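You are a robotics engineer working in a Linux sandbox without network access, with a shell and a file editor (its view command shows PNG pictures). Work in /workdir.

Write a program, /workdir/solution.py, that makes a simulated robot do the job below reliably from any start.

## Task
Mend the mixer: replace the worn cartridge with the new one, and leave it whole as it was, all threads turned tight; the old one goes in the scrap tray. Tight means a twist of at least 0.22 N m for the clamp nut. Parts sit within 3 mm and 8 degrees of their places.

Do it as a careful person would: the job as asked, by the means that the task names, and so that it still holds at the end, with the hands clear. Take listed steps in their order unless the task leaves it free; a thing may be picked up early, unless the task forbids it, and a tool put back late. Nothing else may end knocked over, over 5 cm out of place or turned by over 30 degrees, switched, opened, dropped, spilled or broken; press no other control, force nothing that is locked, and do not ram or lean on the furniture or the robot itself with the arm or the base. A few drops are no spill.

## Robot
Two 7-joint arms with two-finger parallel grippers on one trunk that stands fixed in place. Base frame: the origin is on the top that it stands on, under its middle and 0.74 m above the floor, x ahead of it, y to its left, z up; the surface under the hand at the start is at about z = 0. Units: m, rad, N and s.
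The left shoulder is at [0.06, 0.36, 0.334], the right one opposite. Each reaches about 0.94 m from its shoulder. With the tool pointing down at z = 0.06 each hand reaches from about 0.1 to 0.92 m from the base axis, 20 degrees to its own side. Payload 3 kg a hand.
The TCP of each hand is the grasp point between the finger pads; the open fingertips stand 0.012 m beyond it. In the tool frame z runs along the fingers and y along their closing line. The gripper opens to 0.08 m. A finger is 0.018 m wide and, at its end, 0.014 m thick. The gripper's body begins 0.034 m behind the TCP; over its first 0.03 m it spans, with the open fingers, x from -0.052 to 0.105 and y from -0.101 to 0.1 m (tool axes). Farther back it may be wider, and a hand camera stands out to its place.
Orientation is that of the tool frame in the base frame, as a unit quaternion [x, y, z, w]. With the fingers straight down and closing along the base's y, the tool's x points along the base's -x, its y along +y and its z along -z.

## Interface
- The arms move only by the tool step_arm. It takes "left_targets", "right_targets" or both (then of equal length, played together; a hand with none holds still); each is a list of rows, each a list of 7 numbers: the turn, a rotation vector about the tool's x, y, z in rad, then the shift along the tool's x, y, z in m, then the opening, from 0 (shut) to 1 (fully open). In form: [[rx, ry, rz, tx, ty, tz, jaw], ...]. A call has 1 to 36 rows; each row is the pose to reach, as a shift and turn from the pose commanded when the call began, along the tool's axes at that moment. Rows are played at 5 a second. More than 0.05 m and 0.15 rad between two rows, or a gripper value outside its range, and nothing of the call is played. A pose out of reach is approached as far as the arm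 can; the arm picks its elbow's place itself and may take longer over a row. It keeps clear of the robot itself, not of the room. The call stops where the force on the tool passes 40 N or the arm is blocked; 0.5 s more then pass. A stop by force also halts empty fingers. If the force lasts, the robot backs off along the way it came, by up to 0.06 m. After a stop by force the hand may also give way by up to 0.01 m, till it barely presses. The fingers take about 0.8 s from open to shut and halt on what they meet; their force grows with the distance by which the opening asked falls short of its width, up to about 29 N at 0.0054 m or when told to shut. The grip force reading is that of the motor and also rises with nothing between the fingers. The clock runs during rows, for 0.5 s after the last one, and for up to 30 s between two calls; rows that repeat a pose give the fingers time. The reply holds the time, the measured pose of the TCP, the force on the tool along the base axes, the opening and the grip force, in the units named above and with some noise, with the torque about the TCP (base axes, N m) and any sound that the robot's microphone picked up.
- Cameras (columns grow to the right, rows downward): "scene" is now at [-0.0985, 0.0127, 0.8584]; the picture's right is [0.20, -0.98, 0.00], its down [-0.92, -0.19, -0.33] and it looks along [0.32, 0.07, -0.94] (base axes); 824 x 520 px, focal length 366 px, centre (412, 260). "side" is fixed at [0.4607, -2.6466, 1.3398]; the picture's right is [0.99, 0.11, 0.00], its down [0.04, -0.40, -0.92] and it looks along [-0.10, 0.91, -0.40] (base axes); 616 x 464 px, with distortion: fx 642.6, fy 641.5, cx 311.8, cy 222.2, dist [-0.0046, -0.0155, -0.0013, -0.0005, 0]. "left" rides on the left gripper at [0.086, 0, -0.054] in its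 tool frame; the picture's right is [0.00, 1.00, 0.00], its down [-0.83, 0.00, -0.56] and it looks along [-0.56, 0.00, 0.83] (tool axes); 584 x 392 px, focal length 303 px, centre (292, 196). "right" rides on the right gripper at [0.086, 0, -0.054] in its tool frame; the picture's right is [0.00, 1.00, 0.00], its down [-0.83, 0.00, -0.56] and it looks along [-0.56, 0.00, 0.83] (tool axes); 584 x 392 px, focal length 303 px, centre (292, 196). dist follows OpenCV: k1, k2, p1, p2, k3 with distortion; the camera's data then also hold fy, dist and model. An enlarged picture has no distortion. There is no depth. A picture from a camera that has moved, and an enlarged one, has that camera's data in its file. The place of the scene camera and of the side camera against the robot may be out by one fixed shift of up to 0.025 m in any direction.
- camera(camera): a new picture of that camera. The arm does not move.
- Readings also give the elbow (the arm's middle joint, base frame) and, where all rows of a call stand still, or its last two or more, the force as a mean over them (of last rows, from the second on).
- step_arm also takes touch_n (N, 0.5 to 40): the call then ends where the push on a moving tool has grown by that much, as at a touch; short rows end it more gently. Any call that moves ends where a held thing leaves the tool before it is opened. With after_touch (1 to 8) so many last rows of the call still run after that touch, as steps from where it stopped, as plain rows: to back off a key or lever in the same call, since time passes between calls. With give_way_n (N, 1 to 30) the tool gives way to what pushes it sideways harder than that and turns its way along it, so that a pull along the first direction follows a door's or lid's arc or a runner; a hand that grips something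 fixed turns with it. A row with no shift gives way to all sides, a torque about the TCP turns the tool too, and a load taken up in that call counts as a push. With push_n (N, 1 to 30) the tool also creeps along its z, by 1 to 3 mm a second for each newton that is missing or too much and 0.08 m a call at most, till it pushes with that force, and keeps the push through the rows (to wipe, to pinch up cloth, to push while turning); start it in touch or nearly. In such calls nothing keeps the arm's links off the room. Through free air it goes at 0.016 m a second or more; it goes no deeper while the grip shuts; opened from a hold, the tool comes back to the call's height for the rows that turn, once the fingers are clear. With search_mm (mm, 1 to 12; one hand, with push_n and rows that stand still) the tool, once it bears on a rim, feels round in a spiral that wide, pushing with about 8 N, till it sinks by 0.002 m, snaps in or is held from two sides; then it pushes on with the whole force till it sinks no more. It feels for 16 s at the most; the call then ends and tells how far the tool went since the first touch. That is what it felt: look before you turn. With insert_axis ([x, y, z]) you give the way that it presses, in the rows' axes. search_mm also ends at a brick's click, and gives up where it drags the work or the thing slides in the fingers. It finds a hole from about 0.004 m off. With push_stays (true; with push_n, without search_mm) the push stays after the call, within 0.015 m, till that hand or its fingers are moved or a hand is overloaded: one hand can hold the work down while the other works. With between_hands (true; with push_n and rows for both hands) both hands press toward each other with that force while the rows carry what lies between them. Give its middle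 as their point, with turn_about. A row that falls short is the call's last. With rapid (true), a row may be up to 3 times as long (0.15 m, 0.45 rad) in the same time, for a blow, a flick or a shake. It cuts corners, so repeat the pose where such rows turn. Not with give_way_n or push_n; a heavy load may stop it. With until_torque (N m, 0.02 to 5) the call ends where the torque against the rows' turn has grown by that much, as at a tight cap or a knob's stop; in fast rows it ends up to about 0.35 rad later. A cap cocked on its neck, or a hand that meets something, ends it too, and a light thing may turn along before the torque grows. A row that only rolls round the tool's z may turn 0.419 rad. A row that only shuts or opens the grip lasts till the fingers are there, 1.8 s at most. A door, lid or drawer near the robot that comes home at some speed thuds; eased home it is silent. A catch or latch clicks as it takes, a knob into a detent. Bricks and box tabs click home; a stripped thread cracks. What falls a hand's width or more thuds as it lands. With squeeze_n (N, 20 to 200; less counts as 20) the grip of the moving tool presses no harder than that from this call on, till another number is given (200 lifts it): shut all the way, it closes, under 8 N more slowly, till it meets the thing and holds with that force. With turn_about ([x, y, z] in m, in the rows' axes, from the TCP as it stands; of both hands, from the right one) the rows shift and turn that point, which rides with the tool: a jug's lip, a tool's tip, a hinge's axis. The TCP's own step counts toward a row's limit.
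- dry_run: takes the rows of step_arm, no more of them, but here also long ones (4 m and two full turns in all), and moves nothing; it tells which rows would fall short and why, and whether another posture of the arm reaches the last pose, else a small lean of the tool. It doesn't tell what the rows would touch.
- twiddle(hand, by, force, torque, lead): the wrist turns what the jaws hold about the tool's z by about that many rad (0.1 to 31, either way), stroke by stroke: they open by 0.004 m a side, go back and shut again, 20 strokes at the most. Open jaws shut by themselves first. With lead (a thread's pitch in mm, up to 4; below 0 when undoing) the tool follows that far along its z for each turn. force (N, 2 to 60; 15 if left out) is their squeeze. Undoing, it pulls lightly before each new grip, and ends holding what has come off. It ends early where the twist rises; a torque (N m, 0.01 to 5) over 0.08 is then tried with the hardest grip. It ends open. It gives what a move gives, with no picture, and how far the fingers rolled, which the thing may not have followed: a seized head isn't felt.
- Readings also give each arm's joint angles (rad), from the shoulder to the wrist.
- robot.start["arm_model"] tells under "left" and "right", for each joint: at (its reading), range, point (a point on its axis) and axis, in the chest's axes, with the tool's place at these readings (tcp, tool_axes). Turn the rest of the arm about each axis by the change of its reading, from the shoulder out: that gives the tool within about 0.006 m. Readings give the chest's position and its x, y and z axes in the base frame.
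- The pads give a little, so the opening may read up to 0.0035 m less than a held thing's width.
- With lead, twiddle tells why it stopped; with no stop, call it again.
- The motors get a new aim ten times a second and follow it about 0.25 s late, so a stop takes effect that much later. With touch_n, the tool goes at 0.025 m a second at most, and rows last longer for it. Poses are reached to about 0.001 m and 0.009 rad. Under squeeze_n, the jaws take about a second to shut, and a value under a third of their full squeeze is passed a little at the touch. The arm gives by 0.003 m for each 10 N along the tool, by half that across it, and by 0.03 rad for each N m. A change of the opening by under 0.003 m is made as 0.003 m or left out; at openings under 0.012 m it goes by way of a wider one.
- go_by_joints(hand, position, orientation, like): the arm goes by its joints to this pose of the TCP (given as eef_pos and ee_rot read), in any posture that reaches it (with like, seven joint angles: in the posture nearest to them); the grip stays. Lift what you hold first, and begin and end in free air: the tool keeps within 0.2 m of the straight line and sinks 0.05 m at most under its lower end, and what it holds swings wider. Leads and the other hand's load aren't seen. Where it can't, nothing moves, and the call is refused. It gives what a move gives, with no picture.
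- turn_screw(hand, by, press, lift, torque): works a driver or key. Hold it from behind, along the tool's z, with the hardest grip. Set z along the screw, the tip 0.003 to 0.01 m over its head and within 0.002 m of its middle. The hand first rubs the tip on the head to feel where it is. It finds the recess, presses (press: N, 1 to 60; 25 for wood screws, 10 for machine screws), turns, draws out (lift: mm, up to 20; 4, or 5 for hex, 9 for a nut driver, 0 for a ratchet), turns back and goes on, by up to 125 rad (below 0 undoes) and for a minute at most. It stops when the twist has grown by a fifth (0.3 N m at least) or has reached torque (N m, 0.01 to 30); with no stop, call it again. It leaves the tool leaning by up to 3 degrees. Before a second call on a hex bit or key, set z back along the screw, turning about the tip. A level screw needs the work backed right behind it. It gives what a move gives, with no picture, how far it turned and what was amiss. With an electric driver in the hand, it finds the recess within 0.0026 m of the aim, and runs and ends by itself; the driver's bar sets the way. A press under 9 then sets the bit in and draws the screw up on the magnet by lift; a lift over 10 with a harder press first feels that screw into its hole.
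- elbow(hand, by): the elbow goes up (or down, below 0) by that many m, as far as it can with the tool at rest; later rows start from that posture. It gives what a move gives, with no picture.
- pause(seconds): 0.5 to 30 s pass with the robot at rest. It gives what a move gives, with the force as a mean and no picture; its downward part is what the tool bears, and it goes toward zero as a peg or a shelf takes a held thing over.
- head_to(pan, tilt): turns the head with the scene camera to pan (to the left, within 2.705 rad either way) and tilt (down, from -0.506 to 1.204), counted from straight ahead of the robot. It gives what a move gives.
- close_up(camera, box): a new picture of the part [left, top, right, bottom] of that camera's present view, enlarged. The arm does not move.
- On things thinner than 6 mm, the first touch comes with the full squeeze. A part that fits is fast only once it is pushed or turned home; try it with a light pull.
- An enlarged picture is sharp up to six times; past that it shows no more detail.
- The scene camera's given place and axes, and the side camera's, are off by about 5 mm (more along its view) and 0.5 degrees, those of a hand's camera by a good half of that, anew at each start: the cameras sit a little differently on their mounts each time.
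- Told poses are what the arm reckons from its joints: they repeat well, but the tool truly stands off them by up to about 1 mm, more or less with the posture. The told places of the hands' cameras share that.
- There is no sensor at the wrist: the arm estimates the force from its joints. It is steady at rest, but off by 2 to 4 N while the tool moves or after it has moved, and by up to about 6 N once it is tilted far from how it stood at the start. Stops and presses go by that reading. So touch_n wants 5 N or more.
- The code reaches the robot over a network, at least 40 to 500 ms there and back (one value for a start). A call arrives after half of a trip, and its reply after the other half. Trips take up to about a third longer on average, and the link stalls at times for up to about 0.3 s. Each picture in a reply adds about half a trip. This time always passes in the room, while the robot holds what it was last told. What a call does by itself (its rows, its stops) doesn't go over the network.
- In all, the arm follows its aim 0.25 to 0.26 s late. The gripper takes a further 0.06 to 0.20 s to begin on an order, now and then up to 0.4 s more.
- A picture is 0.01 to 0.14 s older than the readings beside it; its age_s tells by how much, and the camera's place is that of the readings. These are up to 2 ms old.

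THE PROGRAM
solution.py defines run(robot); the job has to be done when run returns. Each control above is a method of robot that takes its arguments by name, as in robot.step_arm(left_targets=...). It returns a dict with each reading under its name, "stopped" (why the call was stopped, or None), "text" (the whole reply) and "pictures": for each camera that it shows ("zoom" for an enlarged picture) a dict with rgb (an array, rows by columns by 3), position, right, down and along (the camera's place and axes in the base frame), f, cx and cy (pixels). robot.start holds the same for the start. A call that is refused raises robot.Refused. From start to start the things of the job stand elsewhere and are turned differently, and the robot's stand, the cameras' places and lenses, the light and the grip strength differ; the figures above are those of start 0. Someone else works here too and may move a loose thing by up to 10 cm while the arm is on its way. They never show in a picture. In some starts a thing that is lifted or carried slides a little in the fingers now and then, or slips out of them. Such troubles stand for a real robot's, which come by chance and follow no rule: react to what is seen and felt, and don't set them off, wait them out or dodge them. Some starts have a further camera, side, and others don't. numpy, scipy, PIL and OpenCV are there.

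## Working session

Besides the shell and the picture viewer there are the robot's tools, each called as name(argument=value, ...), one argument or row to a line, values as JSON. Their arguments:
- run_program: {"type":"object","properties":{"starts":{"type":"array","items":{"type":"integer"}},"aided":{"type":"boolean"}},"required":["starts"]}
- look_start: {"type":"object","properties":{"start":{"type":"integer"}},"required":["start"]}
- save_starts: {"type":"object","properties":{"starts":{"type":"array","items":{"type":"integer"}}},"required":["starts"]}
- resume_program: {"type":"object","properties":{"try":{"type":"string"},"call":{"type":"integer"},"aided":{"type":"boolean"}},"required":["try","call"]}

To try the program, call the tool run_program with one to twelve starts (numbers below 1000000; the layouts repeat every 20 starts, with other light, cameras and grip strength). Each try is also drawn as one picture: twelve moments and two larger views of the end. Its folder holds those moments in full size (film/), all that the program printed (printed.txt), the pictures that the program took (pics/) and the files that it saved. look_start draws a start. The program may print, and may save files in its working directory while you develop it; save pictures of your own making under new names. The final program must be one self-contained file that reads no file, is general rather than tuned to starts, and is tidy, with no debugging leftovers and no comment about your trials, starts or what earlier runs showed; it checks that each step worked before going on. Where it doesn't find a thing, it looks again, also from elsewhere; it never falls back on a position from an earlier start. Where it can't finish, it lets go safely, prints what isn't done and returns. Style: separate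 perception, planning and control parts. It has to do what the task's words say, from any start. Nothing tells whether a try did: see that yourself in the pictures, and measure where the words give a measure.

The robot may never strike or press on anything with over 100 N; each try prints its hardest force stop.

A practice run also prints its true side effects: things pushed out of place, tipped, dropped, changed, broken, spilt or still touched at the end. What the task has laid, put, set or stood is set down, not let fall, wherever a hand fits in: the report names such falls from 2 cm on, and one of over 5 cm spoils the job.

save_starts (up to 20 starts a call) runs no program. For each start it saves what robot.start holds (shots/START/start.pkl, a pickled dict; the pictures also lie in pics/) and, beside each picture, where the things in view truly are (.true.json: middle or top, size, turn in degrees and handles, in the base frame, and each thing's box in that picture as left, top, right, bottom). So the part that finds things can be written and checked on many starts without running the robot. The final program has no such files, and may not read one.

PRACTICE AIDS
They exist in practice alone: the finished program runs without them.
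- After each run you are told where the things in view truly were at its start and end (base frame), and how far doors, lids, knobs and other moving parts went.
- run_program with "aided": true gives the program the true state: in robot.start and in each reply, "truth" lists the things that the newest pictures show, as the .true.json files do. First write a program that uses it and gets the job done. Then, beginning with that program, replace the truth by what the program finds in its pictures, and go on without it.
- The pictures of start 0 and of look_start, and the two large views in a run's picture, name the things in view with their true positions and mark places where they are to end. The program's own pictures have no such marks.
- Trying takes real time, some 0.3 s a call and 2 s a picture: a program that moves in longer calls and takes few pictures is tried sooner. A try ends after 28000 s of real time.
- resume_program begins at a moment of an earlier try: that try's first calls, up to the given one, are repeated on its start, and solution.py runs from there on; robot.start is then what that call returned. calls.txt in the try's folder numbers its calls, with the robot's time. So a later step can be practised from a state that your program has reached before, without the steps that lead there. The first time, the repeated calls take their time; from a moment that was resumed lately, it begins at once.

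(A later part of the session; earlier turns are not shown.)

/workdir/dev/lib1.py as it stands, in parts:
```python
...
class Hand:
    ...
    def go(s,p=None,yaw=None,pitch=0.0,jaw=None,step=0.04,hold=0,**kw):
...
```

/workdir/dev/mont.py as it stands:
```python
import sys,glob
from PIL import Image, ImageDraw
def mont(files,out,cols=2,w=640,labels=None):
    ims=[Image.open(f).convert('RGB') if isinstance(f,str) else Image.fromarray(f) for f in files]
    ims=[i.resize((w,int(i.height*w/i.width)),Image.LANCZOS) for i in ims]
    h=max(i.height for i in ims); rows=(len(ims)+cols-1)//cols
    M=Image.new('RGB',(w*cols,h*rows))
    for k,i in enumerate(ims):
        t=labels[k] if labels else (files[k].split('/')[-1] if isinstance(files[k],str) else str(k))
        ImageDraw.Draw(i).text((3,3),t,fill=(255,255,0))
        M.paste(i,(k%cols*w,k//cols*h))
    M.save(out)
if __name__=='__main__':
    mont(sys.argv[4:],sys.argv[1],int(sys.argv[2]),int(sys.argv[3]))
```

resume_program(
  try="009_start0",
  call=150,
  aided=true,
)

```text
start 0: the program crashed; ended at 249 s after 3 calls; force stops 3, the hardest at 72 N; side effects: mx new is still touched; picture: runs/010_start0/film.png
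truly, at the start (base frame, m): new cartridge middle [0.147, 0.134, 0.036], turned 20.0 degrees; cover sleeve middle [0.282, 0.0, 0.104], turned -90.0 degrees; mixer lever middle [0.252, 0.0, 0.139], turned -90.0 degrees; scrap tray top [0.168, -0.143, 0.004], turned -115.0 degrees; mixer leaflet middle [0.551, -0.066, 0.133], turned -91.0 degrees
truly, at the end (base frame, m): new cartridge middle [0.28, -0.001, 0.105], turned -90.0 degrees; pressure ring middle [0.282, -0.001, 0.106], turned -87.0 degrees; clamp nut middle [0.263, 0.121, 0.011], turned 86.0 degrees; cover sleeve middle [0.36, 0.141, 0.016], turned -90.0 degrees; mixer lever middle [0.3, -0.16, 0.016], turned -90.0 degrees; worn cartridge middle [0.397, -0.27, 0.036], turned -90.0 degrees; scrap tray top [0.168, -0.143, 0.004], turned -115.0 degrees; scrap tray middle [0.168, -0.143, 0.014], turned -115.0 degrees; mixer leaflet middle [0.551, -0.066, 0.133], turned -91.0 degrees
[tw] t=247.7 p=[0.2809, 0.0177, 0.1345] yaw=0.6 z=[0.02 0.02] F=[-1.0, 0.4, -0.8] T=[-0.02, -0.05, 0.02] o=0.0 g=22.5 the jaws are shut, and hold nothing
     | fingers rolled: 0.0
     | strokes: 0
    T [('clamp nu', [0.263, 0.121, 0.011], 86.0, 0)]
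[!!] t=248.9 p=[0.2803, 0.0299, 0.1361] yaw=0.9 z=[0.008 0.034] F=[-2.3, 5.2, 0.1] T=[-0.54, 0.0, -0.12] o=0.0255 g=0.0 stopped in row 1 (right hand): the force on the tool passed 
Traceback (most recent call last):
  File "solution.py", line 64, in run
    A.go(jaw=1)
    ~~~~^^^^^^^
  File "solution.py", line 30, in go
    if 'out of reach' in r['text'] or (r['stopped'] and not kw): show('!!',r,s.name); raise RuntimeError('move failed')
                                                                                      ^^^^^^^^^^^^^^^^^^^^^^^^^^^^^^^^^
RuntimeError: move failed
```

```bash
cd /workdir; ls runs/010_start0 runs/010_start0/pics runs/010_start0/film; diff <(cut -d' ' -f1-4 runs/009_start0/calls.txt) <(cut -d' ' -f1-4 runs/010_start0/calls.txt) | head -20
```

```text
runs/010_start0:
calls.txt
film
film.png
pics
printed.txt
solution.py

runs/010_start0/film:
00_175s.png
01_186s.png
02_186s.png
03_197s.png
04_207s.png
05_207s.png
06_218s.png
07_218s.png
08_231s.png
09_243s.png
10_243s.png
11_249s.png

runs/010_start0/pics:
176_zoom.json
176_zoom.png
178_right.json
178_right.png
106c106
< 106 201.5 s step_arm
---
> 106 201.6 s step_arm
108,109c108,109
< 108 203.2 s step_arm
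< 109 204.0 s step_arm
---
> 108 203.3 s step_arm
> 109 204.1 s step_arm
111,150c111,153
< 111 204.8 s close_up
< 112 207.3 s step_arm
< 113 207.3 s close_up
< 114 209.1 s step_arm
< 115 209.2 s close_up
< 116 210.9 s step_arm
< 117 212.0 s step_arm
< 118 212.1 s close_up
< 119 214.2 s step_arm
```

View /workdir/runs/010_start0/film.png

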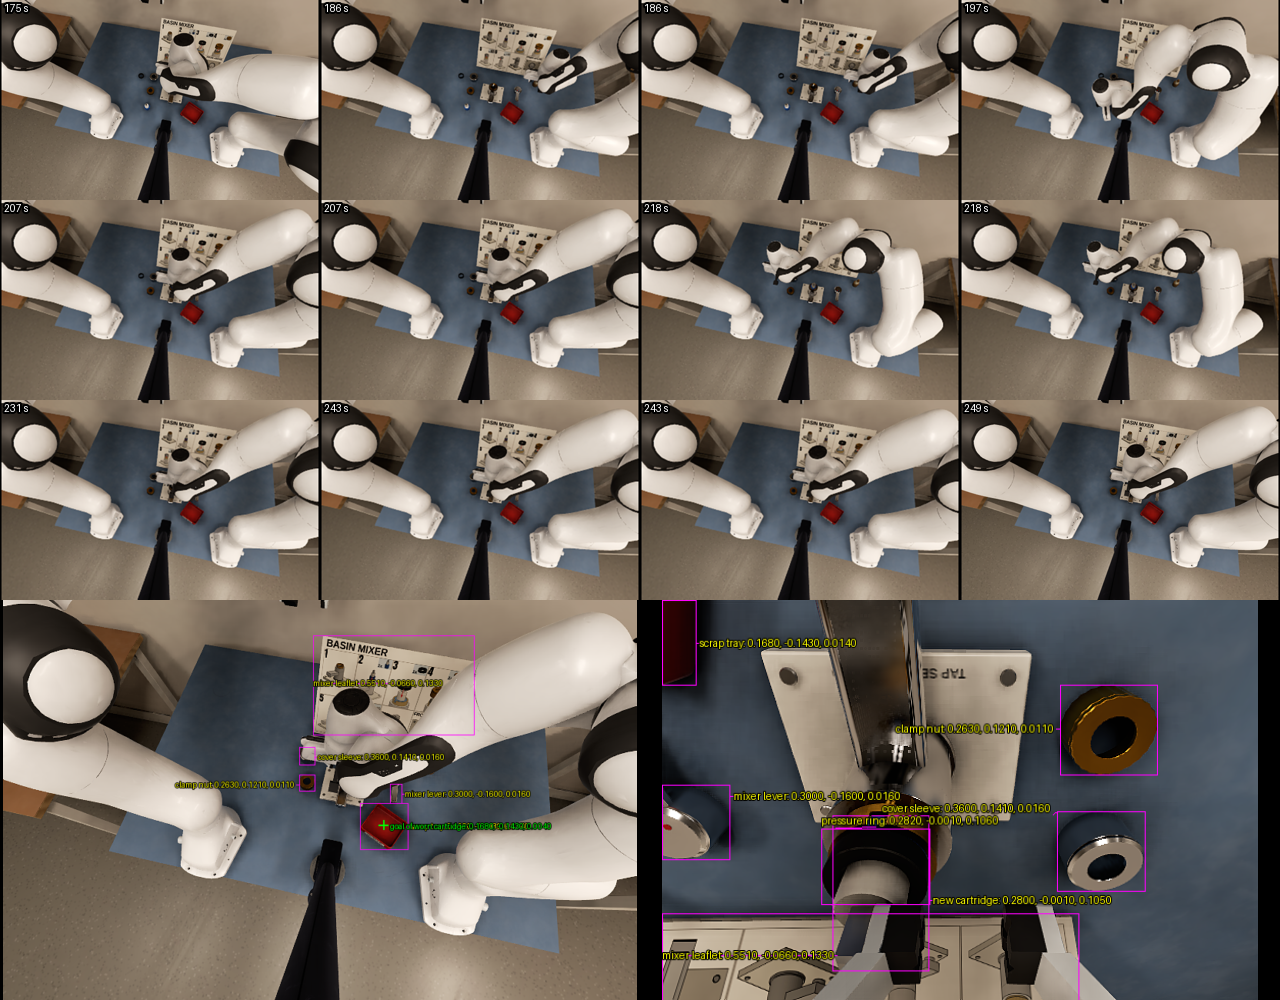

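```bash
cd /workdir; paste runs/009_start0/calls.txt runs/010_start0/calls.txt | sed -n '118,153p' | awk '{print $1,$2,$4,$6, $6-$2}' | column -c 160; python3 dev/mont.py /tmp/a.png 2 700 runs/010_start0/film/{07,08,09}*.png runs/009_start0/film/09*.png
```

```text
bash: column: command not found
```

View /tmp/a.png

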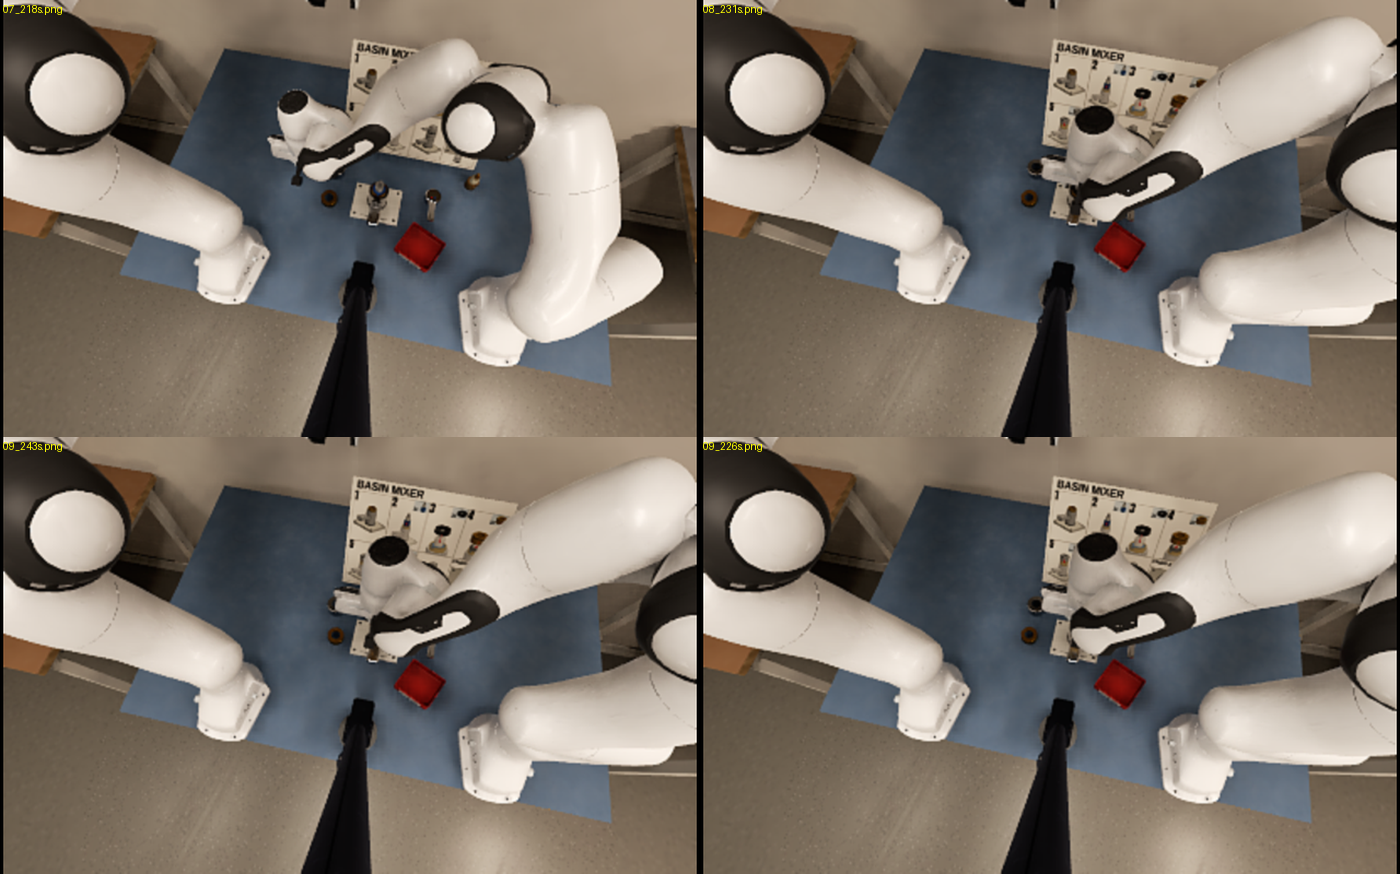

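```bash
cd /workdir
cat > dev/e1.py <<'E'
def px(pic,P):
    d=np.array(P)-pic['position']; z=d@pic['along']
    return pic['cx']+pic['f']*(d@pic['right'])/z, pic['cy']+pic['f']*(d@pic['down'])/z
def zoom(robot,cam,P,w,h):
    u,v=px(robot.start['pictures'][cam],P)
    robot.close_up(camera=cam,box=[int(u-w/2),int(v-h/2),int(u+w/2),int(v+h/2)])
def run(robot):
    A=Hand(robot,'right');B=Hand(robot,'left')
    zoom(robot,'side',[0.4,0,0.12],130,98)
    P=[0.42,-0.38,0.12]
    A.go([0.42,-0.38,0.35],0);A.go(P,0)
    zoom(robot,'side',np.add(P,[0,0,0.08]),104,78)
    A.go(P,np.pi/2)
    zoom(robot,'side',np.add(P,[0,0,0.08]),104,78)
    A.go([0.38,-0.12,0.36],np.pi/2)
    A.go([0.38,-0.05,0.36],np.pi/2,pitch=1.2)
    B.go([0.40,0.30,0.36],-np.pi/2,pitch=1.0)
    robot.camera(camera='left')
    robot.camera(camera='right')
    robot.close_up(camera='right',box=[60,250,260,390])
E
cat dev/lib1.py dev/e1.py > solution.py
```

```text
(no output)
```

run_program(
  starts=[0],
  aided=true,
)

```text
start 0: the program crashed; ended at 12 s after 8 calls; force stops 0; side effects: none; picture: runs/011_start0/film.png
truly, at the start (base frame, m): new cartridge middle [0.147, 0.134, 0.036], turned 20.0 degrees; cover sleeve middle [0.282, 0.0, 0.104], turned -90.0 degrees; mixer lever middle [0.252, 0.0, 0.139], turned -90.0 degrees; scrap tray top [0.168, -0.143, 0.004], turned -115.0 degrees; mixer leaflet middle [0.551, -0.066, 0.133], turned -91.0 degrees
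truly, at the end (base frame, m): new cartridge middle [0.147, 0.134, 0.036], turned 20.0 degrees; cover sleeve middle [0.282, 0.0, 0.104], turned -90.0 degrees; mixer lever middle [0.252, 0.0, 0.139], turned -90.0 degrees; scrap tray top [0.168, -0.143, 0.004], turned -115.0 degrees; mixer leaflet middle [0.551, -0.066, 0.133], turned -91.0 degrees; scrap tray middle [0.168, -0.143, 0.014], turned -115.0 degrees
[!!] t=11.8 p=[0.3801, -0.0644, 0.3597] yaw=89.8 z=[-0.002 -0.818] F=[2.3, 5.8, 1.4] T=[-0.23, 0.08, -0.31] o=0.08 g=0.0 
     | right hand out of reach, approached as far as the arm can: row 8 (row 8: the arm would meet the robot's body; short by 0.006 m and 0.105 rad)
Traceback (most recent call last):
  File "solution.py", line 72, in run
    A.go([0.38,-0.05,0.36],np.pi/2,pitch=1.2)
    ~~~~^^^^^^^^^^^^^^^^^^^^^^^^^^^^^^^^^^^^^
  File "solution.py", line 30, in go
    if 'out of reach' in r['text'] or (r['stopped'] and not kw): show('!!',r,s.name); raise RuntimeError('move failed')
                                                                                      ^^^^^^^^^^^^^^^^^^^^^^^^^^^^^^^^^
RuntimeError: move failed
```

```bash
cd /workdir; cd runs/011_start0/pics; ls *zoom.png; cat 001_zoom.json; python3 ../../../dev/mont.py /tmp/a.png 3 616 $(ls *_zoom.png)
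```

```text
001_zoom.png
004_zoom.png
007_zoom.png
{"position": [0.4607, -2.6466, 1.3398], "right": [0.9942, 0.1075, 0.0], "down": [0.043, -0.3979, -0.9164], "along": [-0.0985, 0.9111, -0.4002], "f": 3022.2, "cx": 76.3, "cy": 170.3, "age_s": 0.092}
```

View /tmp/a.png

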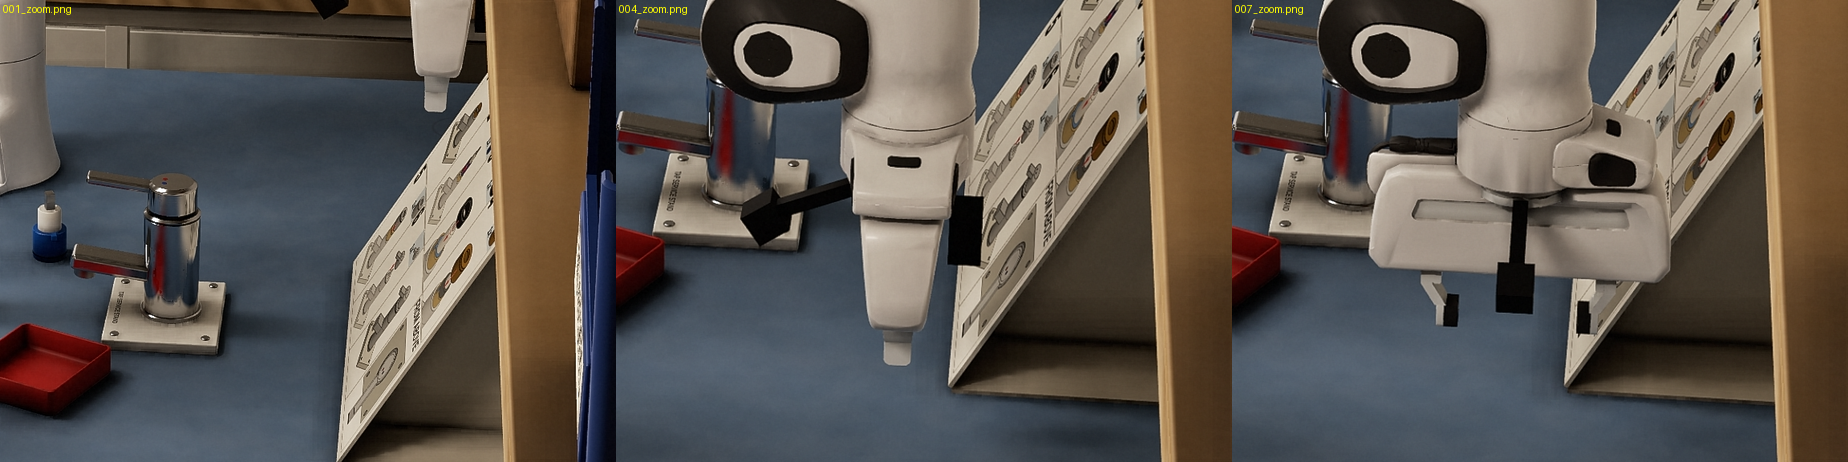

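```bash
cd /workdir
mkdir -p src; cat > build.sh <<'E'
#!/bin/bash
cd /workdir
python3 - "$@" <<'P'
import sys,glob
fs=sorted(glob.glob('src/*.py'))+sys.argv[1:]
open('solution.py','w').write('\n\n\n'.join(open(f).read().strip('\n') for f in fs)+'\n')
P
python3 -c "import ast;ast.parse(open('solution.py').read())" && wc -l solution.py
E
chmod +x build.sh
cat > src/a_head.py <<'E'
"""Replace the worn cartridge of a basin mixer with the new one.

The mixer is taken apart from the top (lever, cover sleeve, clamp nut, pressure
ring), the worn cartridge goes into the scrap tray, and the mixer is built up
again round the new cartridge in the order of its leaflet.

Lengths are in metres and angles in radians, in the robot's base frame.
"""
from dataclasses import dataclass, field

import cv2
import numpy as np
from scipy import ndimage
from scipy.optimize import least_squares
from scipy.spatial.transform import Rotation


class Trouble(Exception):
    """A step did not work."""


class Slipped(Trouble):
    """The part has left the fingers."""


@dataclass(frozen=True)
class Kind:
    """The shape of a part. Heights count from its foot."""
    radius: float
    height: float
    seat: float          # height of its foot in the whole mixer
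    grip_height: float   # where the TCP holds it
    grip_width: float
    keyed: bool = False  # has a handle or tab that must point along the spout


KINDS = {
    "lever": Kind(0.024, 0.032, 0.123, 0.017, 0.048, keyed=True),
    "sleeve": Kind(0.027, 0.032, 0.088, 0.018, 0.054),
    "nut": Kind(0.024, 0.022, 0.092, 0.014, 0.048),
    "ring": Kind(0.0185, 0.010, 0.100, 0.0145, 0.037),
    "old": Kind(0.0175, 0.072, 0.068, 0.049, 0.024),
    "new": Kind(0.0175, 0.072, 0.068, 0.049, 0.024, keyed=True),
}
TITLES = {"lever": "lever", "sleeve": "cover sleeve", "nut": "clamp nut",
          "ring": "pressure ring", "old": "worn cartridge", "new": "new cartridge"}
LEVER_REACH = 0.083
PLATE_SIZE = np.array([0.11, 0.12, 0.010])   # along the spout, across it, thick
TRAY_SIZE = np.array([0.11, 0.10, 0.028])
TRAY_FLOOR = 0.004
LEAFLET_SIZE = np.array([0.193, 0.42, 0.265])  # deep, wide, high
SHOULDERS = {"left": np.array([0.06, 0.36]), "right": np.array([0.06, -0.36])}
FULL_OPENING = 0.08


@dataclass
class Place:
    """Where a thing stands: its axis or middle, and where its handle, tab or front points."""
    xy: np.ndarray
    heading: float = 0.0


@dataclass
class World:
    """What is known about the bench."""
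    mixer: Place = None
    tray: Place = None
    leaflet: Place = None                        # middle of its foot edge, heading into it
    loose: dict = field(default_factory=dict)    # parts that stand on the bench
    fitted: list = field(default_factory=list)   # parts on the mixer, lowest first
    bench: object = None                         # map of the free bench top


def wrap(angle):
    return (angle + np.pi) % (2 * np.pi) - np.pi


def unit(angle):
    return np.array([np.cos(angle), np.sin(angle)])


def bearing(vector):
    return float(np.arctan2(vector[1], vector[0]))


def about_z(angle):
    return Rotation.from_euler("z", angle).as_matrix()


def tool_axes(yaw, pitch=0.0):
    """Axes of a tool that points down; at yaw 0 its camera looks ahead from the robot's side."""
    return about_z(yaw) @ np.diag([-1.0, 1.0, -1.0]) @ Rotation.from_euler("y", pitch).as_matrix()
E
cat > src/c_plan.py <<'E'
# =============================================================================
# Planning: reach, clearance, wrist angles, routes and places to lay parts
# =============================================================================

NEAR_REACH, FAR_REACH = 0.305, 0.76
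WRIST_RANGE = (-3.45, 1.88)   # last joint, short of its ends
TRAVEL_HEIGHT = 0.215
ENOUGH_ROOM = 0.02


def reach_of(side, xy):
    return float(np.linalg.norm(np.asarray(xy)[:2] - SHOULDERS[side]))


def reaches(side, xy):
    return NEAR_REACH <= reach_of(side, xy) <= FAR_REACH


def wrist_angle(side, xy, yaw):
    """The last joint's angle for this yaw, with the elbow up."""
    turn = yaw - bearing(np.asarray(xy)[:2] - SHOULDERS[side])
    return turn if side == "left" else -turn


def wrist_yaws(side, xy, yaw):
    """Those of yaw and its full turns that the wrist can take there."""
    turns = [wrap(yaw) + 2 * np.pi * k for k in (-1, 0, 1)]
    return [y for y in turns if WRIST_RANGE[0] <= wrist_angle(side, xy, y) <= WRIST_RANGE[1]]


def box_points(low, high, spacing=0.012):
    axes = [np.linspace(a, b, int(np.ceil((b - a) / spacing)) + 1) for a, b in zip(low, high)]
    return np.stack(np.meshgrid(*axes), -1).reshape(-1, 3)


def hand_points(opening):
    """Points that fill the gripper and its camera, in the tool frame."""
    gap = opening / 2
    finger = np.vstack([box_points((-0.01, gap, -0.01), (0.01, gap + 0.015, 0.012)),
                        box_points((-0.011, gap + 0.005, -0.034), (0.011, gap + 0.028, -0.012))])
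    return np.vstack([
        finger, finger * [1, -1, 1],
        box_points((-0.022, -0.103, -0.034), (0.022, 0.103, -0.034)),
        box_points((-0.032, -0.104, -0.12), (0.032, 0.104, -0.06), 0.02),
        box_points((0.03, -0.015, -0.07), (0.106, 0.015, -0.034), 0.015),
        box_points((-0.055, -0.03, -0.11), (-0.03, 0.03, -0.045), 0.02),
        box_points((-0.05, -0.09, -0.2), (0.05, 0.09, -0.14), 0.03)])


def in_frame(points, place):
    return (points - [*place.xy, 0.0]) @ about_z(place.heading)


def box_distance(points, low, high):
    beyond = np.maximum(np.asarray(low) - points, points - np.asarray(high))
    return np.linalg.norm(np.maximum(beyond, 0), axis=-1) + np.minimum(beyond.max(-1), 0)


def post_distance(points, xy, radius, top):
    beyond = np.stack([np.linalg.norm(points[..., :2] - xy, axis=-1) - radius,
                       points[..., 2] - top], -1)
    return np.linalg.norm(np.maximum(beyond, 0), axis=-1) + np.minimum(beyond.max(-1), 0)


def lever_distance(points, place, foot):
    return box_distance(in_frame(points, place), (0, -0.012, foot),
                        (LEVER_REACH, 0.012, foot + KINDS["lever"].height))


def room(world, points, ignore=()):
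    """The least distance from these points to anything on the bench."""
    gaps = [post_distance(points, np.zeros(2), 0.045, 1.0)]
    gaps += [post_distance(points, xy, 0.08, 0.4) for xy in SHOULDERS.values()]
    local = in_frame(points, world.mixer)
    gaps.append(box_distance(local, -PLATE_SIZE * [0.5, 0.5, 0], PLATE_SIZE * [0.5, 0.5, 1]))
    if "mixer" not in ignore:
        top = max([0.1] + [KINDS[n].seat + KINDS[n].height for n in world.fitted])
        gaps.append(post_distance(points, world.mixer.xy, 0.027, top))
        gaps.append(box_distance(local, (0, -0.018, 0.03), (0.1, 0.018, 0.08)))
        if "lever" in world.fitted:
            gaps.append(lever_distance(points, world.mixer, KINDS["lever"].seat))
    if world.tray is not None and "tray" not in ignore:
        gaps.append(box_distance(in_frame(points, world.tray),
                                 -TRAY_SIZE * [0.5, 0.5, 0], TRAY_SIZE * [0.5, 0.5, 1]))
    if world.leaflet is not None:
        deep, wide, high = LEAFLET_SIZE
        local = in_frame(points, world.leaflet)
        over_slope = (local[..., 2] * deep - local[..., 0] * high) / np.hypot(deep, high)
        gaps.append(np.maximum(over_slope,
                               box_distance(local, (0, -wide / 2, 0), (deep, wide / 2, high))))
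    for name, place in world.loose.items():
        if name not in ignore:
            gaps.append(post_distance(points, place.xy, KINDS[name].radius, KINDS[name].height))
            if name == "lever":
                gaps.append(lever_distance(points, place, 0.0))
    return float(min(gap.min() for gap in gaps))


def hand_room(world, position, yaw, opening, ignore=(), pitch=0.0):
    return room(world, position + hand_points(opening) @ tool_axes(yaw, pitch).T, ignore)


def approach_opening(name):
    return min(FULL_OPENING, KINDS[name].grip_width + 0.03)


def ranked_yaws(world, side, position, opening, ignore=(), liked=0.0, allowed=None):
    """Yaws for a hand that comes down to this position: the roomiest first, then the nearest to
    the liked one. Gives (yaw, room) pairs."""
    if allowed is None:
        allowed = liked + np.radians(np.arange(0, 360, 10))
    options = []
    for wish in allowed:
        for yaw in wrist_yaws(side, position, wish):
            gap = min(hand_room(world, position + [0, 0, rise], yaw, opening, ignore)
                      for rise in (0.0, 0.03, 0.06))
            strain = abs(wrist_angle(side, position, yaw) - np.mean(WRIST_RANGE))
            cost = -min(gap, ENOUGH_ROOM) + 0.002 * abs(wrap(yaw - liked)) + 0.0002 * strain
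            options.append((cost, yaw, gap))
    return [(yaw, gap) for _, yaw, gap in sorted(options)]


def route(world, side, start, start_yaw, goal, goal_yaw, opening, load=0.0):
    """Waypoints up, round the shoulder and down to the goal, for a load that hangs so far
    under the TCP. Gives (position, yaw) pairs."""
    shoulder = SHOULDERS[side]
    shares = np.linspace(0, 1, 2 + int(np.linalg.norm(goal[:2] - start[:2]) / 0.04))
    track = start[:2] + shares[:, None] * (goal[:2] - start[:2]) - shoulder
    radii = np.linalg.norm(track, axis=1)
    least = min(NEAR_REACH + 0.02, radii[0], radii[-1])
    track = shoulder + track * (np.maximum(radii, least) / radii)[:, None]
    yaws = start_yaw + shares * (goal_yaw - start_yaw)
    shape = np.vstack([hand_points(opening),
                       box_points((-0.028, -0.028, load), (0.028, 0.028, load))])
    ends = np.array([[0, 0, start[2]], [0, 0, goal[2]]])
    for height in np.arange(ends[:, 2].max(), 0.40, 0.02):
        way = [(np.array([*xy, height]), yaw) for xy, yaw in zip(track, yaws)]
        checked = way + [((a + b) / 2, (p + q) / 2) for (a, p), (b, q) in zip(way, way[1:])]
        checked += [(way[0][0], y) for y in np.arange(*sorted(yaws[:2]), 0.3)]
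        if all(room(world, p + shape @ tool_axes(y).T) > 0.012 for p, y in checked):
            break
    else:
        height = max(ends[:, 2].max(), 0.33 + load)
        way = [(np.array([*xy, height]), yaw) for xy, yaw in zip(track, yaws)]
    return way + [(goal, goal_yaw)]


def free_spot(world, name, sides, near):
    """A clear place on the bench for this part within these hands' reach, close to a point."""
    kind = KINDS[name]
    grid = np.stack(np.meshgrid(np.arange(0.1, 0.6, 0.02), np.arange(-0.5, 0.5, 0.02)), -1)
    spots = sorted(grid.reshape(-1, 2), key=lambda xy: np.linalg.norm(xy - near))
    heading = world.mixer.heading
    for margin in (0.07, 0.05, 0.03):
        for xy in spots:
            if not all(NEAR_REACH + 0.04 < reach_of(s, xy) < FAR_REACH - 0.1 for s in sides):
                continue
            ends = [xy] + ([xy + (LEVER_REACH - kind.radius) * unit(heading)]
                           if name == "lever" else [])
            if any(world.bench.margin(end) < kind.radius + margin / 2
                   or room(world, np.array([[*end, 0.005], [*end, kind.height]]), (name,))
                   < kind.radius + margin for end in ends):
                continue
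            position = np.array([*xy, kind.grip_height])
            if hand_room(world, position, heading - np.pi, FULL_OPENING, (name,)) > ENOUGH_ROOM:
                return Place(xy.copy(), heading)
    raise Trouble(f"there is no free place on the bench for the {TITLES[name]}")
E
cat > src/d_control.py <<'E'
# =============================================================================
# Control: one hand's moves, grips and touches
# =============================================================================

class Hand:
    """One arm. It keeps track of the commanded pose, from which the robot counts each row."""

    def __init__(self, robot, side):
        self.robot, self.side = robot, side
        self.read(robot.start)
        self.adopt_measured_pose()
        self.jaw = min(1.0, self.opening / FULL_OPENING)

    def read(self, reply):
        self.reply = reply
        self.position = np.array(reply[self.side + "_eef_pos"], float)
        self.axes = Rotation.from_quat(reply[self.side + "_ee_rot"]).as_matrix()
        self.force = np.array(reply[self.side + "_contact_force"], float)
        self.opening = reply[self.side + "_opening"]
        self.joints = reply[self.side + "_joint angles"]

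    def adopt_measured_pose(self):
        """Take the measured pose as the commanded one, after a call that chose its own end."""
        wrist = self.joints[6] if self.side == "left" else -self.joints[6]
        rough = bearing(self.position[:2] - SHOULDERS[self.side]) + wrist
        self.yaw = rough + wrap(np.arctan2(-self.axes[0, 1], self.axes[1, 1]) - rough)
        self.pitch = Rotation.from_matrix(tool_axes(self.yaw).T @ self.axes).as_rotvec()[1]
        self.aim, self.aim_axes = self.position.copy(), self.axes.copy()

    def rows(self, poses, jaw):
        return [[float(v) for v in (*Rotation.from_matrix(self.aim_axes.T @ axes).as_rotvec(),
                                    *(self.aim_axes.T @ (position - self.aim)), jaw)]
                for position, axes in poses]

    def play(self, poses, jaw=None, **options):
        """One call through these (position, axes) poses. Tells whether it ran to its end."""
        self.jaw = self.jaw if jaw is None else jaw
        try:
            reply = self.robot.step_arm(**{self.side + "_targets": self.rows(poses, self.jaw)},
                                        **options)
        except self.robot.Refused as refusal:
            raise Trouble(f"a move was refused: {refusal}") from refusal
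        self.read(reply)
        stop = reply["stopped"] or ""
        short = "out of reach" in reply["text"]
        if not stop and not short:
            self.aim, self.aim_axes = poses[-1][0].copy(), poses[-1][1]
            return True
        if "as much as was asked" in stop and not short:
            self.aim[2] = self.position[2]
            return False
        self.adopt_measured_pose()
        if "left the" in stop or "leaves the" in stop or "slipped" in stop:
            raise Slipped(stop)
        raise Trouble(f"the {self.side} hand did not get through: {stop or 'out of reach'}")

    def follow(self, waypoints, jaw=None, stride=0.03):
        """Go through (position, yaw) or (position, yaw, pitch) waypoints."""
        here = np.array([*self.aim, self.yaw, self.pitch])
        steps = []
        for position, *angles in waypoints:
            there = np.array([*position, *angles, 0.0][:5])
            change = there - here
            count = int(np.ceil(max(np.linalg.norm(change[:3]) / stride,
                                    np.linalg.norm(change[3:]) / 0.13, 1e-9)))
            steps += [here + change * (i + 1) / count for i in range(count)]
            here = there
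        for first in range(0, len(steps), 22):
            part = steps[first:first + 22]
            self.play([(s[:3], tool_axes(*s[3:])) for s in part], jaw)
            self.yaw, self.pitch = part[-1][3:]

    def shift(self, offset, stride=0.03):
        """A straight move by this offset; the tool keeps its axes."""
        count = max(1, int(np.ceil(np.linalg.norm(offset) / stride)))
        start = self.aim.copy()
        poses = [(start + np.asarray(offset) * (i + 1) / count, self.aim_axes)
                 for i in range(count)]
        for first in range(0, count, 36):
            self.play(poses[first:first + 36])

    def descend_onto(self, position, yaw, steps=3, rise=0.003):
        """Come down to a pose in short steps, each of which takes out the error of the last."""
        target = np.asarray(position, float)
        self.follow([(target + [0, 0, steps * rise], yaw)])
        for left in range(steps, 0, -1):
            error = target + [0, 0, left * rise] - self.position
            turn = Rotation.from_matrix(tool_axes(yaw) @ self.axes.T).as_rotvec()
            self.play([(self.aim + 0.8 * error - [0, 0, rise],
                        Rotation.from_rotvec(0.6 * turn).as_matrix() @ self.aim_axes)])

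    def set_opening(self, opening):
        self.play([(self.aim, self.aim_axes)], min(1.0, opening / FULL_OPENING))

    def feel_down(self, depth, force=7.0):
        """Go down slowly by this much at most. Tells whether something stopped the tool."""
        floor = self.aim[2] - depth
        while self.aim[2] - floor > 0.0002:
            way = min(self.aim[2] - floor, 0.06)
            count = int(np.ceil(way / 0.002))
            poses = [(self.aim - [0, 0, way * (i + 1) / count], self.aim_axes)
                     for i in range(count)]
            if not self.play(poses, touch_n=force):
                return True
        return False

    def press(self, force, seconds=1.0, **options):
        """Push along the tool with this force."""
        rows = self.rows([(self.aim, self.aim_axes)] * int(5 * seconds), self.jaw)
        self.read(self.robot.step_arm(**{self.side + "_targets": rows}, push_n=force, **options))
        self.adopt_measured_pose()
        return self.reply

    def twiddle(self, **options):
        self.read(self.robot.twiddle(hand=self.side, **options))
        self.adopt_measured_pose()
        holding = self.reply[self.side + "_finger_force"] > 5
        self.jaw = 0.0 if holding else min(1.0, self.opening / FULL_OPENING)
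        return self.reply["stopped"] or ""

    def raise_elbow(self):
        self.read(self.robot.elbow(hand=self.side, by=0.3))

    def can_take(self, position, yaw):
        """Ask the robot, without moving, whether the arm gets to this pose from above."""
        count = 2 + int(abs(yaw - self.yaw) / 1.0)
        over = np.array([*position[:2], max(position[2], TRAVEL_HEIGHT)])
        start = np.array([*self.aim[:2], max(self.aim[2], TRAVEL_HEIGHT)])
        poses = [(start + (over - start) * k, tool_axes(self.yaw + (yaw - self.yaw) * k))
                 for k in np.linspace(0, 1, count)] + [(np.asarray(position), tool_axes(yaw))]
        reply = self.robot.dry_run(**{self.side + "_targets": self.rows(poses, self.jaw)})
        return reply
E
cat > dev/aided1.py <<'E'
NAMES={'mixer lever':'lever','cover sleeve':'sleeve','clamp nut':'nut','pressure ring':'ring','worn cartridge':'old','new cartridge':'new'}
class Bench:
    def margin(self,xy): return min(0.58-xy[0],0.5-abs(xy[1]))
def absorb(world,reply,known):
    for t in reply.get('truth',[]):
        h=np.radians(t['yaw']-90)
        if t['name']=='scrap tray' and 'top' in t: world.tray=Place(np.array(t['top'][:2]),np.radians(t['yaw']))
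        elif t['name']=='mixer leaflet': world.leaflet=Place(np.array(t['centre'][:2])+0.0965*unit(h),h+np.pi)
        elif t['name'] in NAMES:
            n=NAMES[t['name']]; xy=np.array(t['centre'][:2])-unit(h)*{'lever':0.0298,'new':0.0015,'old':0.0015}.get(n,0)
            known[n]=(xy,h,t['foot_top_z'][0],t['tilt'])
            if n in world.loose:
                if np.linalg.norm(world.loose[n].xy-xy)>0.004: print('  MOVED',n,world.loose[n].xy,xy.round(3),t['tilt'])
                world.loose[n]=Place(xy,h)
def run(robot):
    world=World(bench=Bench(),fitted=['old','ring','nut','sleeve','lever']); known={}
    absorb(world,robot.start,known)
    world.mixer=Place(known['sleeve'][0],np.pi); world.loose['new']=Place(*known['new'][:2])
    hands={s:Hand(robot,s) for s in SHOULDERS}; R=hands['right']; M=world.mixer.xy
    def log(tag,H,extra=''):
        r=H.reply; print(f"[{tag}] t={r['time_s']} {H.side[0]} p={H.position} F={H.force} o={H.opening} g={r[H.side+'_finger_force']}",[l for l in r['text'].split('\n') if l.startswith(('heard','fingers rolled','sank','went'))],extra)
    def inhand(tag,H,n):
        absorb(world,robot.camera(camera=H.side),known)
        xy,h,z,tilt=known[n]; d=H.axes.T@(np.array([*xy,z])-H.position)
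        print(f'   inhand {n} {tag}',(d*1000).round(1),'yaw',round(np.degrees(wrap(h-H.yaw-np.pi))),'tilt',tilt,'o',H.opening)
    def goto(H,p,yaw,opening=None,load=0.0,stride=0.03):
        H.follow(route(world,H.side,H.aim,H.yaw,np.array(p,float),yaw,H.opening if opening is None else opening,load),None if opening is None else opening/0.08,stride)
    def rest(H):
        s=1 if H.side=='left' else -1
        goto(H,[0.27,s*0.65,0.36],s*0.5)
    def put(H,n,xy,floor,yaw):
        k=KINDS[n]
        goto(H,[*xy,floor+k.grip_height+0.04],yaw,load=k.grip_height)
        inhand('before put',H,n)
        H.shift([0,0,-0.03]); t=H.feel_down(0.016); log('put '+n,H,f'expected {floor+k.grip_height} {t}')
        H.set_opening(approach_opening(n)); H.shift([0,0,0.065])
        world.loose[n]=Place(xy,yaw+np.pi)
        absorb(world,robot.camera(camera=H.side),known)
    def pick(H,n,allowed=None,liked=0.0):
        k=KINDS[n]
        for i in range(4):
            pl=world.loose[n]; p=np.array([*pl.xy,k.grip_height])
            yaw,gap=ranked_yaws(world,H.side,p,approach_opening(n),(n,),liked(pl) if callable(liked) else liked,allowed(pl) if allowed else None)[0]
            goto(H,p+[0,0,0.065],yaw,approach_opening(n))
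            absorb(world,robot.camera(camera=H.side),known); absorb(world,robot.camera(camera='scene'),known)
            if np.linalg.norm(world.loose[n].xy-pl.xy)<0.01: break
        pl=world.loose[n]
        H.descend_onto([*pl.xy,k.grip_height],yaw); H.set_opening(0); log('pick '+n,H,f'gap {gap:.3f} yaw {yaw:.2f}')
        del world.loose[n]
        H.shift([0,0,0.03],0.01); inhand('after pick',H,n)
        return wrap(pl.heading-yaw)
    def take(H,n):
        k=KINDS[n]; yaw=wrist_yaws(H.side,M,0.0)[0]
        goto(H,[*M,0.2],yaw,approach_opening(n))
        H.descend_onto([*M,k.seat+k.grip_height],yaw)
        if n=='nut':
            for i in range(4):
                why=H.twiddle(by=-30,force=30,lead=-1.5); log('undo',H,why)
                if 'come off' in why: break
        else:
            H.set_opening(0); log('grip '+n,H); H.shift([0,0,0.014],0.002); log('pull',H)
        world.fitted.remove(n)
        top=max([0.1]+[KINDS[m].seat+KINDS[m].height for m in world.fitted])
        H.shift([0,0,top+0.015+k.grip_height-H.position[2]],0.01)
        if n=='nut':
            H.follow([(H.aim,yaw)]); print(H.joints); H.raise_elbow(); print(H.joints)
        inhand('after take',H,n)
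    for H in hands.values(): rest(H)
    for n in ('lever','sleeve','nut','ring'):
        spot=free_spot(world,n,['right'],M+[0.05,-0.1])
        take(R,n); put(R,n,spot.xy,0,0.0)
    absorb(world,robot.camera(camera='scene'),known)
    L=hands['left']
    def to_tray(H):
        p=np.array([*world.tray.xy,0.053]); yaw,gap=ranked_yaws(world,H.side,p,0.054,('tray',))[0]
        put(H,'old',world.tray.xy,0.004,yaw)
    if reaches('right',world.tray.xy): take(R,'old'); to_tray(R)
    elif reaches('left',M): rest(R); take(L,'old'); to_tray(L); rest(L)
    else:
        spot=free_spot(world,'old',['right','left'],world.tray.xy)
        take(R,'old'); put(R,'old',spot.xy,0,0.0); rest(R); pick(L,'old'); to_tray(L); rest(L)
    absorb(world,robot.camera(camera='scene'),known)
    if not reaches('right',world.loose['new'].xy):
        rest(R); pick(L,'new'); spot=free_spot(world,'new',['right','left'],M); put(L,'new',spot.xy,0,0.0); rest(L)
    for n in ('new','ring','nut','sleeve','lever'):
        k=KINDS[n]
        if n=='new': rel=pick(R,n,liked=lambda pl:pl.heading-np.pi,allowed=lambda pl:[pl.heading-np.pi+a for a in np.radians(np.arange(0,360,10)) if wrist_yaws('right',M,a)])
        elif n=='lever': rel=pick(R,n,liked=lambda pl:pl.heading-np.pi,allowed=lambda pl:[pl.heading-np.pi,pl.heading])
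        else: pick(R,n); rel=np.pi
        yaw=wrist_yaws('right',M,np.pi-rel)[0]
        top=max([0.1]+[KINDS[m].seat+KINDS[m].height for m in world.fitted])
        goto(R,[*M,top+0.015+k.grip_height],yaw,load=k.grip_height)
        inhand('before fit',R,n)
        entry={'new':0.1,'ring':0.123,'nut':0.111,'sleeve':0.116,'lever':0.140}[n]
        R.descend_onto([*M,entry+0.002+k.grip_height],yaw); log('entry '+n,R)
        t=R.feel_down(entry+0.002-k.seat+0.004); log('in '+n,R,f'foot {R.position[2]-k.grip_height:.4f} seat {k.seat} {t}')
        if n in('sleeve','lever'):
            for f in (15,22,30):
                R.press(f); log(f'press {f}',R,f'foot {R.position[2]-k.grip_height:.4f}')
                if 'heard' in R.reply['text']: break
        if n=='nut':
            for i in range(4):
                why=R.twiddle(by=30,force=30,lead=1.5,torque=0.4); log('tighten',R,why)
                if why: break
        R.set_opening(approach_opening(n)); world.fitted.append(n)
        R.shift([0,0,0.2-R.position[2]])
        if n=='nut': R.follow([(R.aim,0.0)]); R.raise_elbow()
        absorb(world,robot.camera(camera='right'),known); print('   now',n,known[n])
    print(R.can_take(np.array([0.1,0.2,0.05]),0.0))
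    print(R.can_take(np.array([0.3,-0.1,0.1]),1.0))
    rest(R)
E
./build.sh dev/aided1.py
```

```text
508 solution.py
```

run_program(
  starts=[0],
  aided=true,
)

```text
start 0: the program crashed; ended at 159 s after 47 calls; force stops 0; side effects: none; picture: runs/012_start0/film.png
truly, at the start (base frame, m): new cartridge middle [0.147, 0.134, 0.036], turned 20.0 degrees; cover sleeve middle [0.282, 0.0, 0.104], turned -90.0 degrees; mixer lever middle [0.252, 0.0, 0.139], turned -90.0 degrees; scrap tray top [0.168, -0.143, 0.004], turned -115.0 degrees; mixer leaflet middle [0.551, -0.066, 0.133], turned -91.0 degrees
truly, at the end (base frame, m): new cartridge middle [0.147, 0.134, 0.036], turned 20.0 degrees; pressure ring middle [0.282, 0.0, 0.105], turned -90.0 degrees; clamp nut middle [0.282, 0.0, 0.107], turned 20.0 degrees; cover sleeve middle [0.421, -0.38, 0.016], turned -90.0 degrees; mixer lever middle [0.31, 0.161, 0.016], turned -90.0 degrees; worn cartridge middle [0.28, 0.0, 0.104], turned -90.0 degrees; scrap tray top [0.168, -0.143, 0.004], turned -115.0 degrees; scrap tray middle [0.168, -0.143, 0.014], turned -115.0 degrees; mixer leaflet middle [0.551, -0.066, 0.133], turned -91.0 degrees
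[grip lever] t=27.8 r p=[ 0.2829 -0.0003  0.1399] F=[-1.9  0.2 -0.3] o=0.048 g=29.0 [] 
[pull] t=29.7 r p=[ 0.2825 -0.0008  0.1534] F=[-1.1  0.6 -2.8] o=0.048 g=28.6 ['heard: pop'] 
   inhand lever after take [ 0.5 -0.3 17.1] yaw 0 tilt 0 o 0.048
   inhand lever before put [ 0.8 -0.1 16.6] yaw 0 tilt 0 o 0.048
[put lever] t=37.4 r p=[0.3403 0.1607 0.0167] F=[0.2 2.3 0.4] o=0.048 g=28.8 [] expected 0.017 True
[grip sleeve] t=48.5 r p=[ 0.2812 -0.0003  0.1059] F=[-0.5  2.4 -0.6] o=0.0537 g=29.0 [] 
[pull] t=50.5 r p=[ 0.2811 -0.0009  0.1192] F=[ 0.2  0.6 -2.1] o=0.0537 g=29.3 ['heard: pop'] 
   inhand sleeve after take [-0.3  0.1 17.5] yaw 0 tilt 0 o 0.054
   inhand sleeve before put [-0.3  0.4 17.7] yaw 0 tilt 0 o 0.054
[put sleeve] t=61.7 r p=[ 0.42   -0.3801  0.0179] F=[-0.9  1.5 -0.3] o=0.054 g=28.9 [] expected 0.018 True
[undo] t=140.4 r p=[ 0.282  -0.0005  0.1102] F=[ 0.6  0.8 -1.8] o=0.0717 g=0.1 ['fingers rolled: -17.628'] 
[undo] t=157.8 r p=[2.820e-01 2.000e-04 1.162e-01] F=[-0.4  1.4 -2. ] o=0.0478 g=29.3 ['fingers rolled: -3.142'] it has come off its thread and is still held
Traceback (most recent call last):
  File "solution.py", line 468, in run
    take(R,n); put(R,n,spot.xy,0,0.0)
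    ~~~~^^^^^
  File "solution.py", line 461, in take
    H.shift([0,0,top+0.015+k.grip_height-H.position[2]],0.01)
    ~~~~~~~^^^^^^^^^^^^^^^^^^^^^^^^^^^^^^^^^^^^^^^^^^^^^^^^^^
  File "solution.py", line 343, in shift
    self.play(poses[first:first + 36])
    ~~~~~~~~~^^^^^^^^^^^^^^^^^^^^^^^^^
  File "solution.py", line 317, in play
    raise Slipped(stop)
<run_path>.Slipped: stopped in row 5 (right hand): the held thing left the tool; the commanded pose is now the measured one
```

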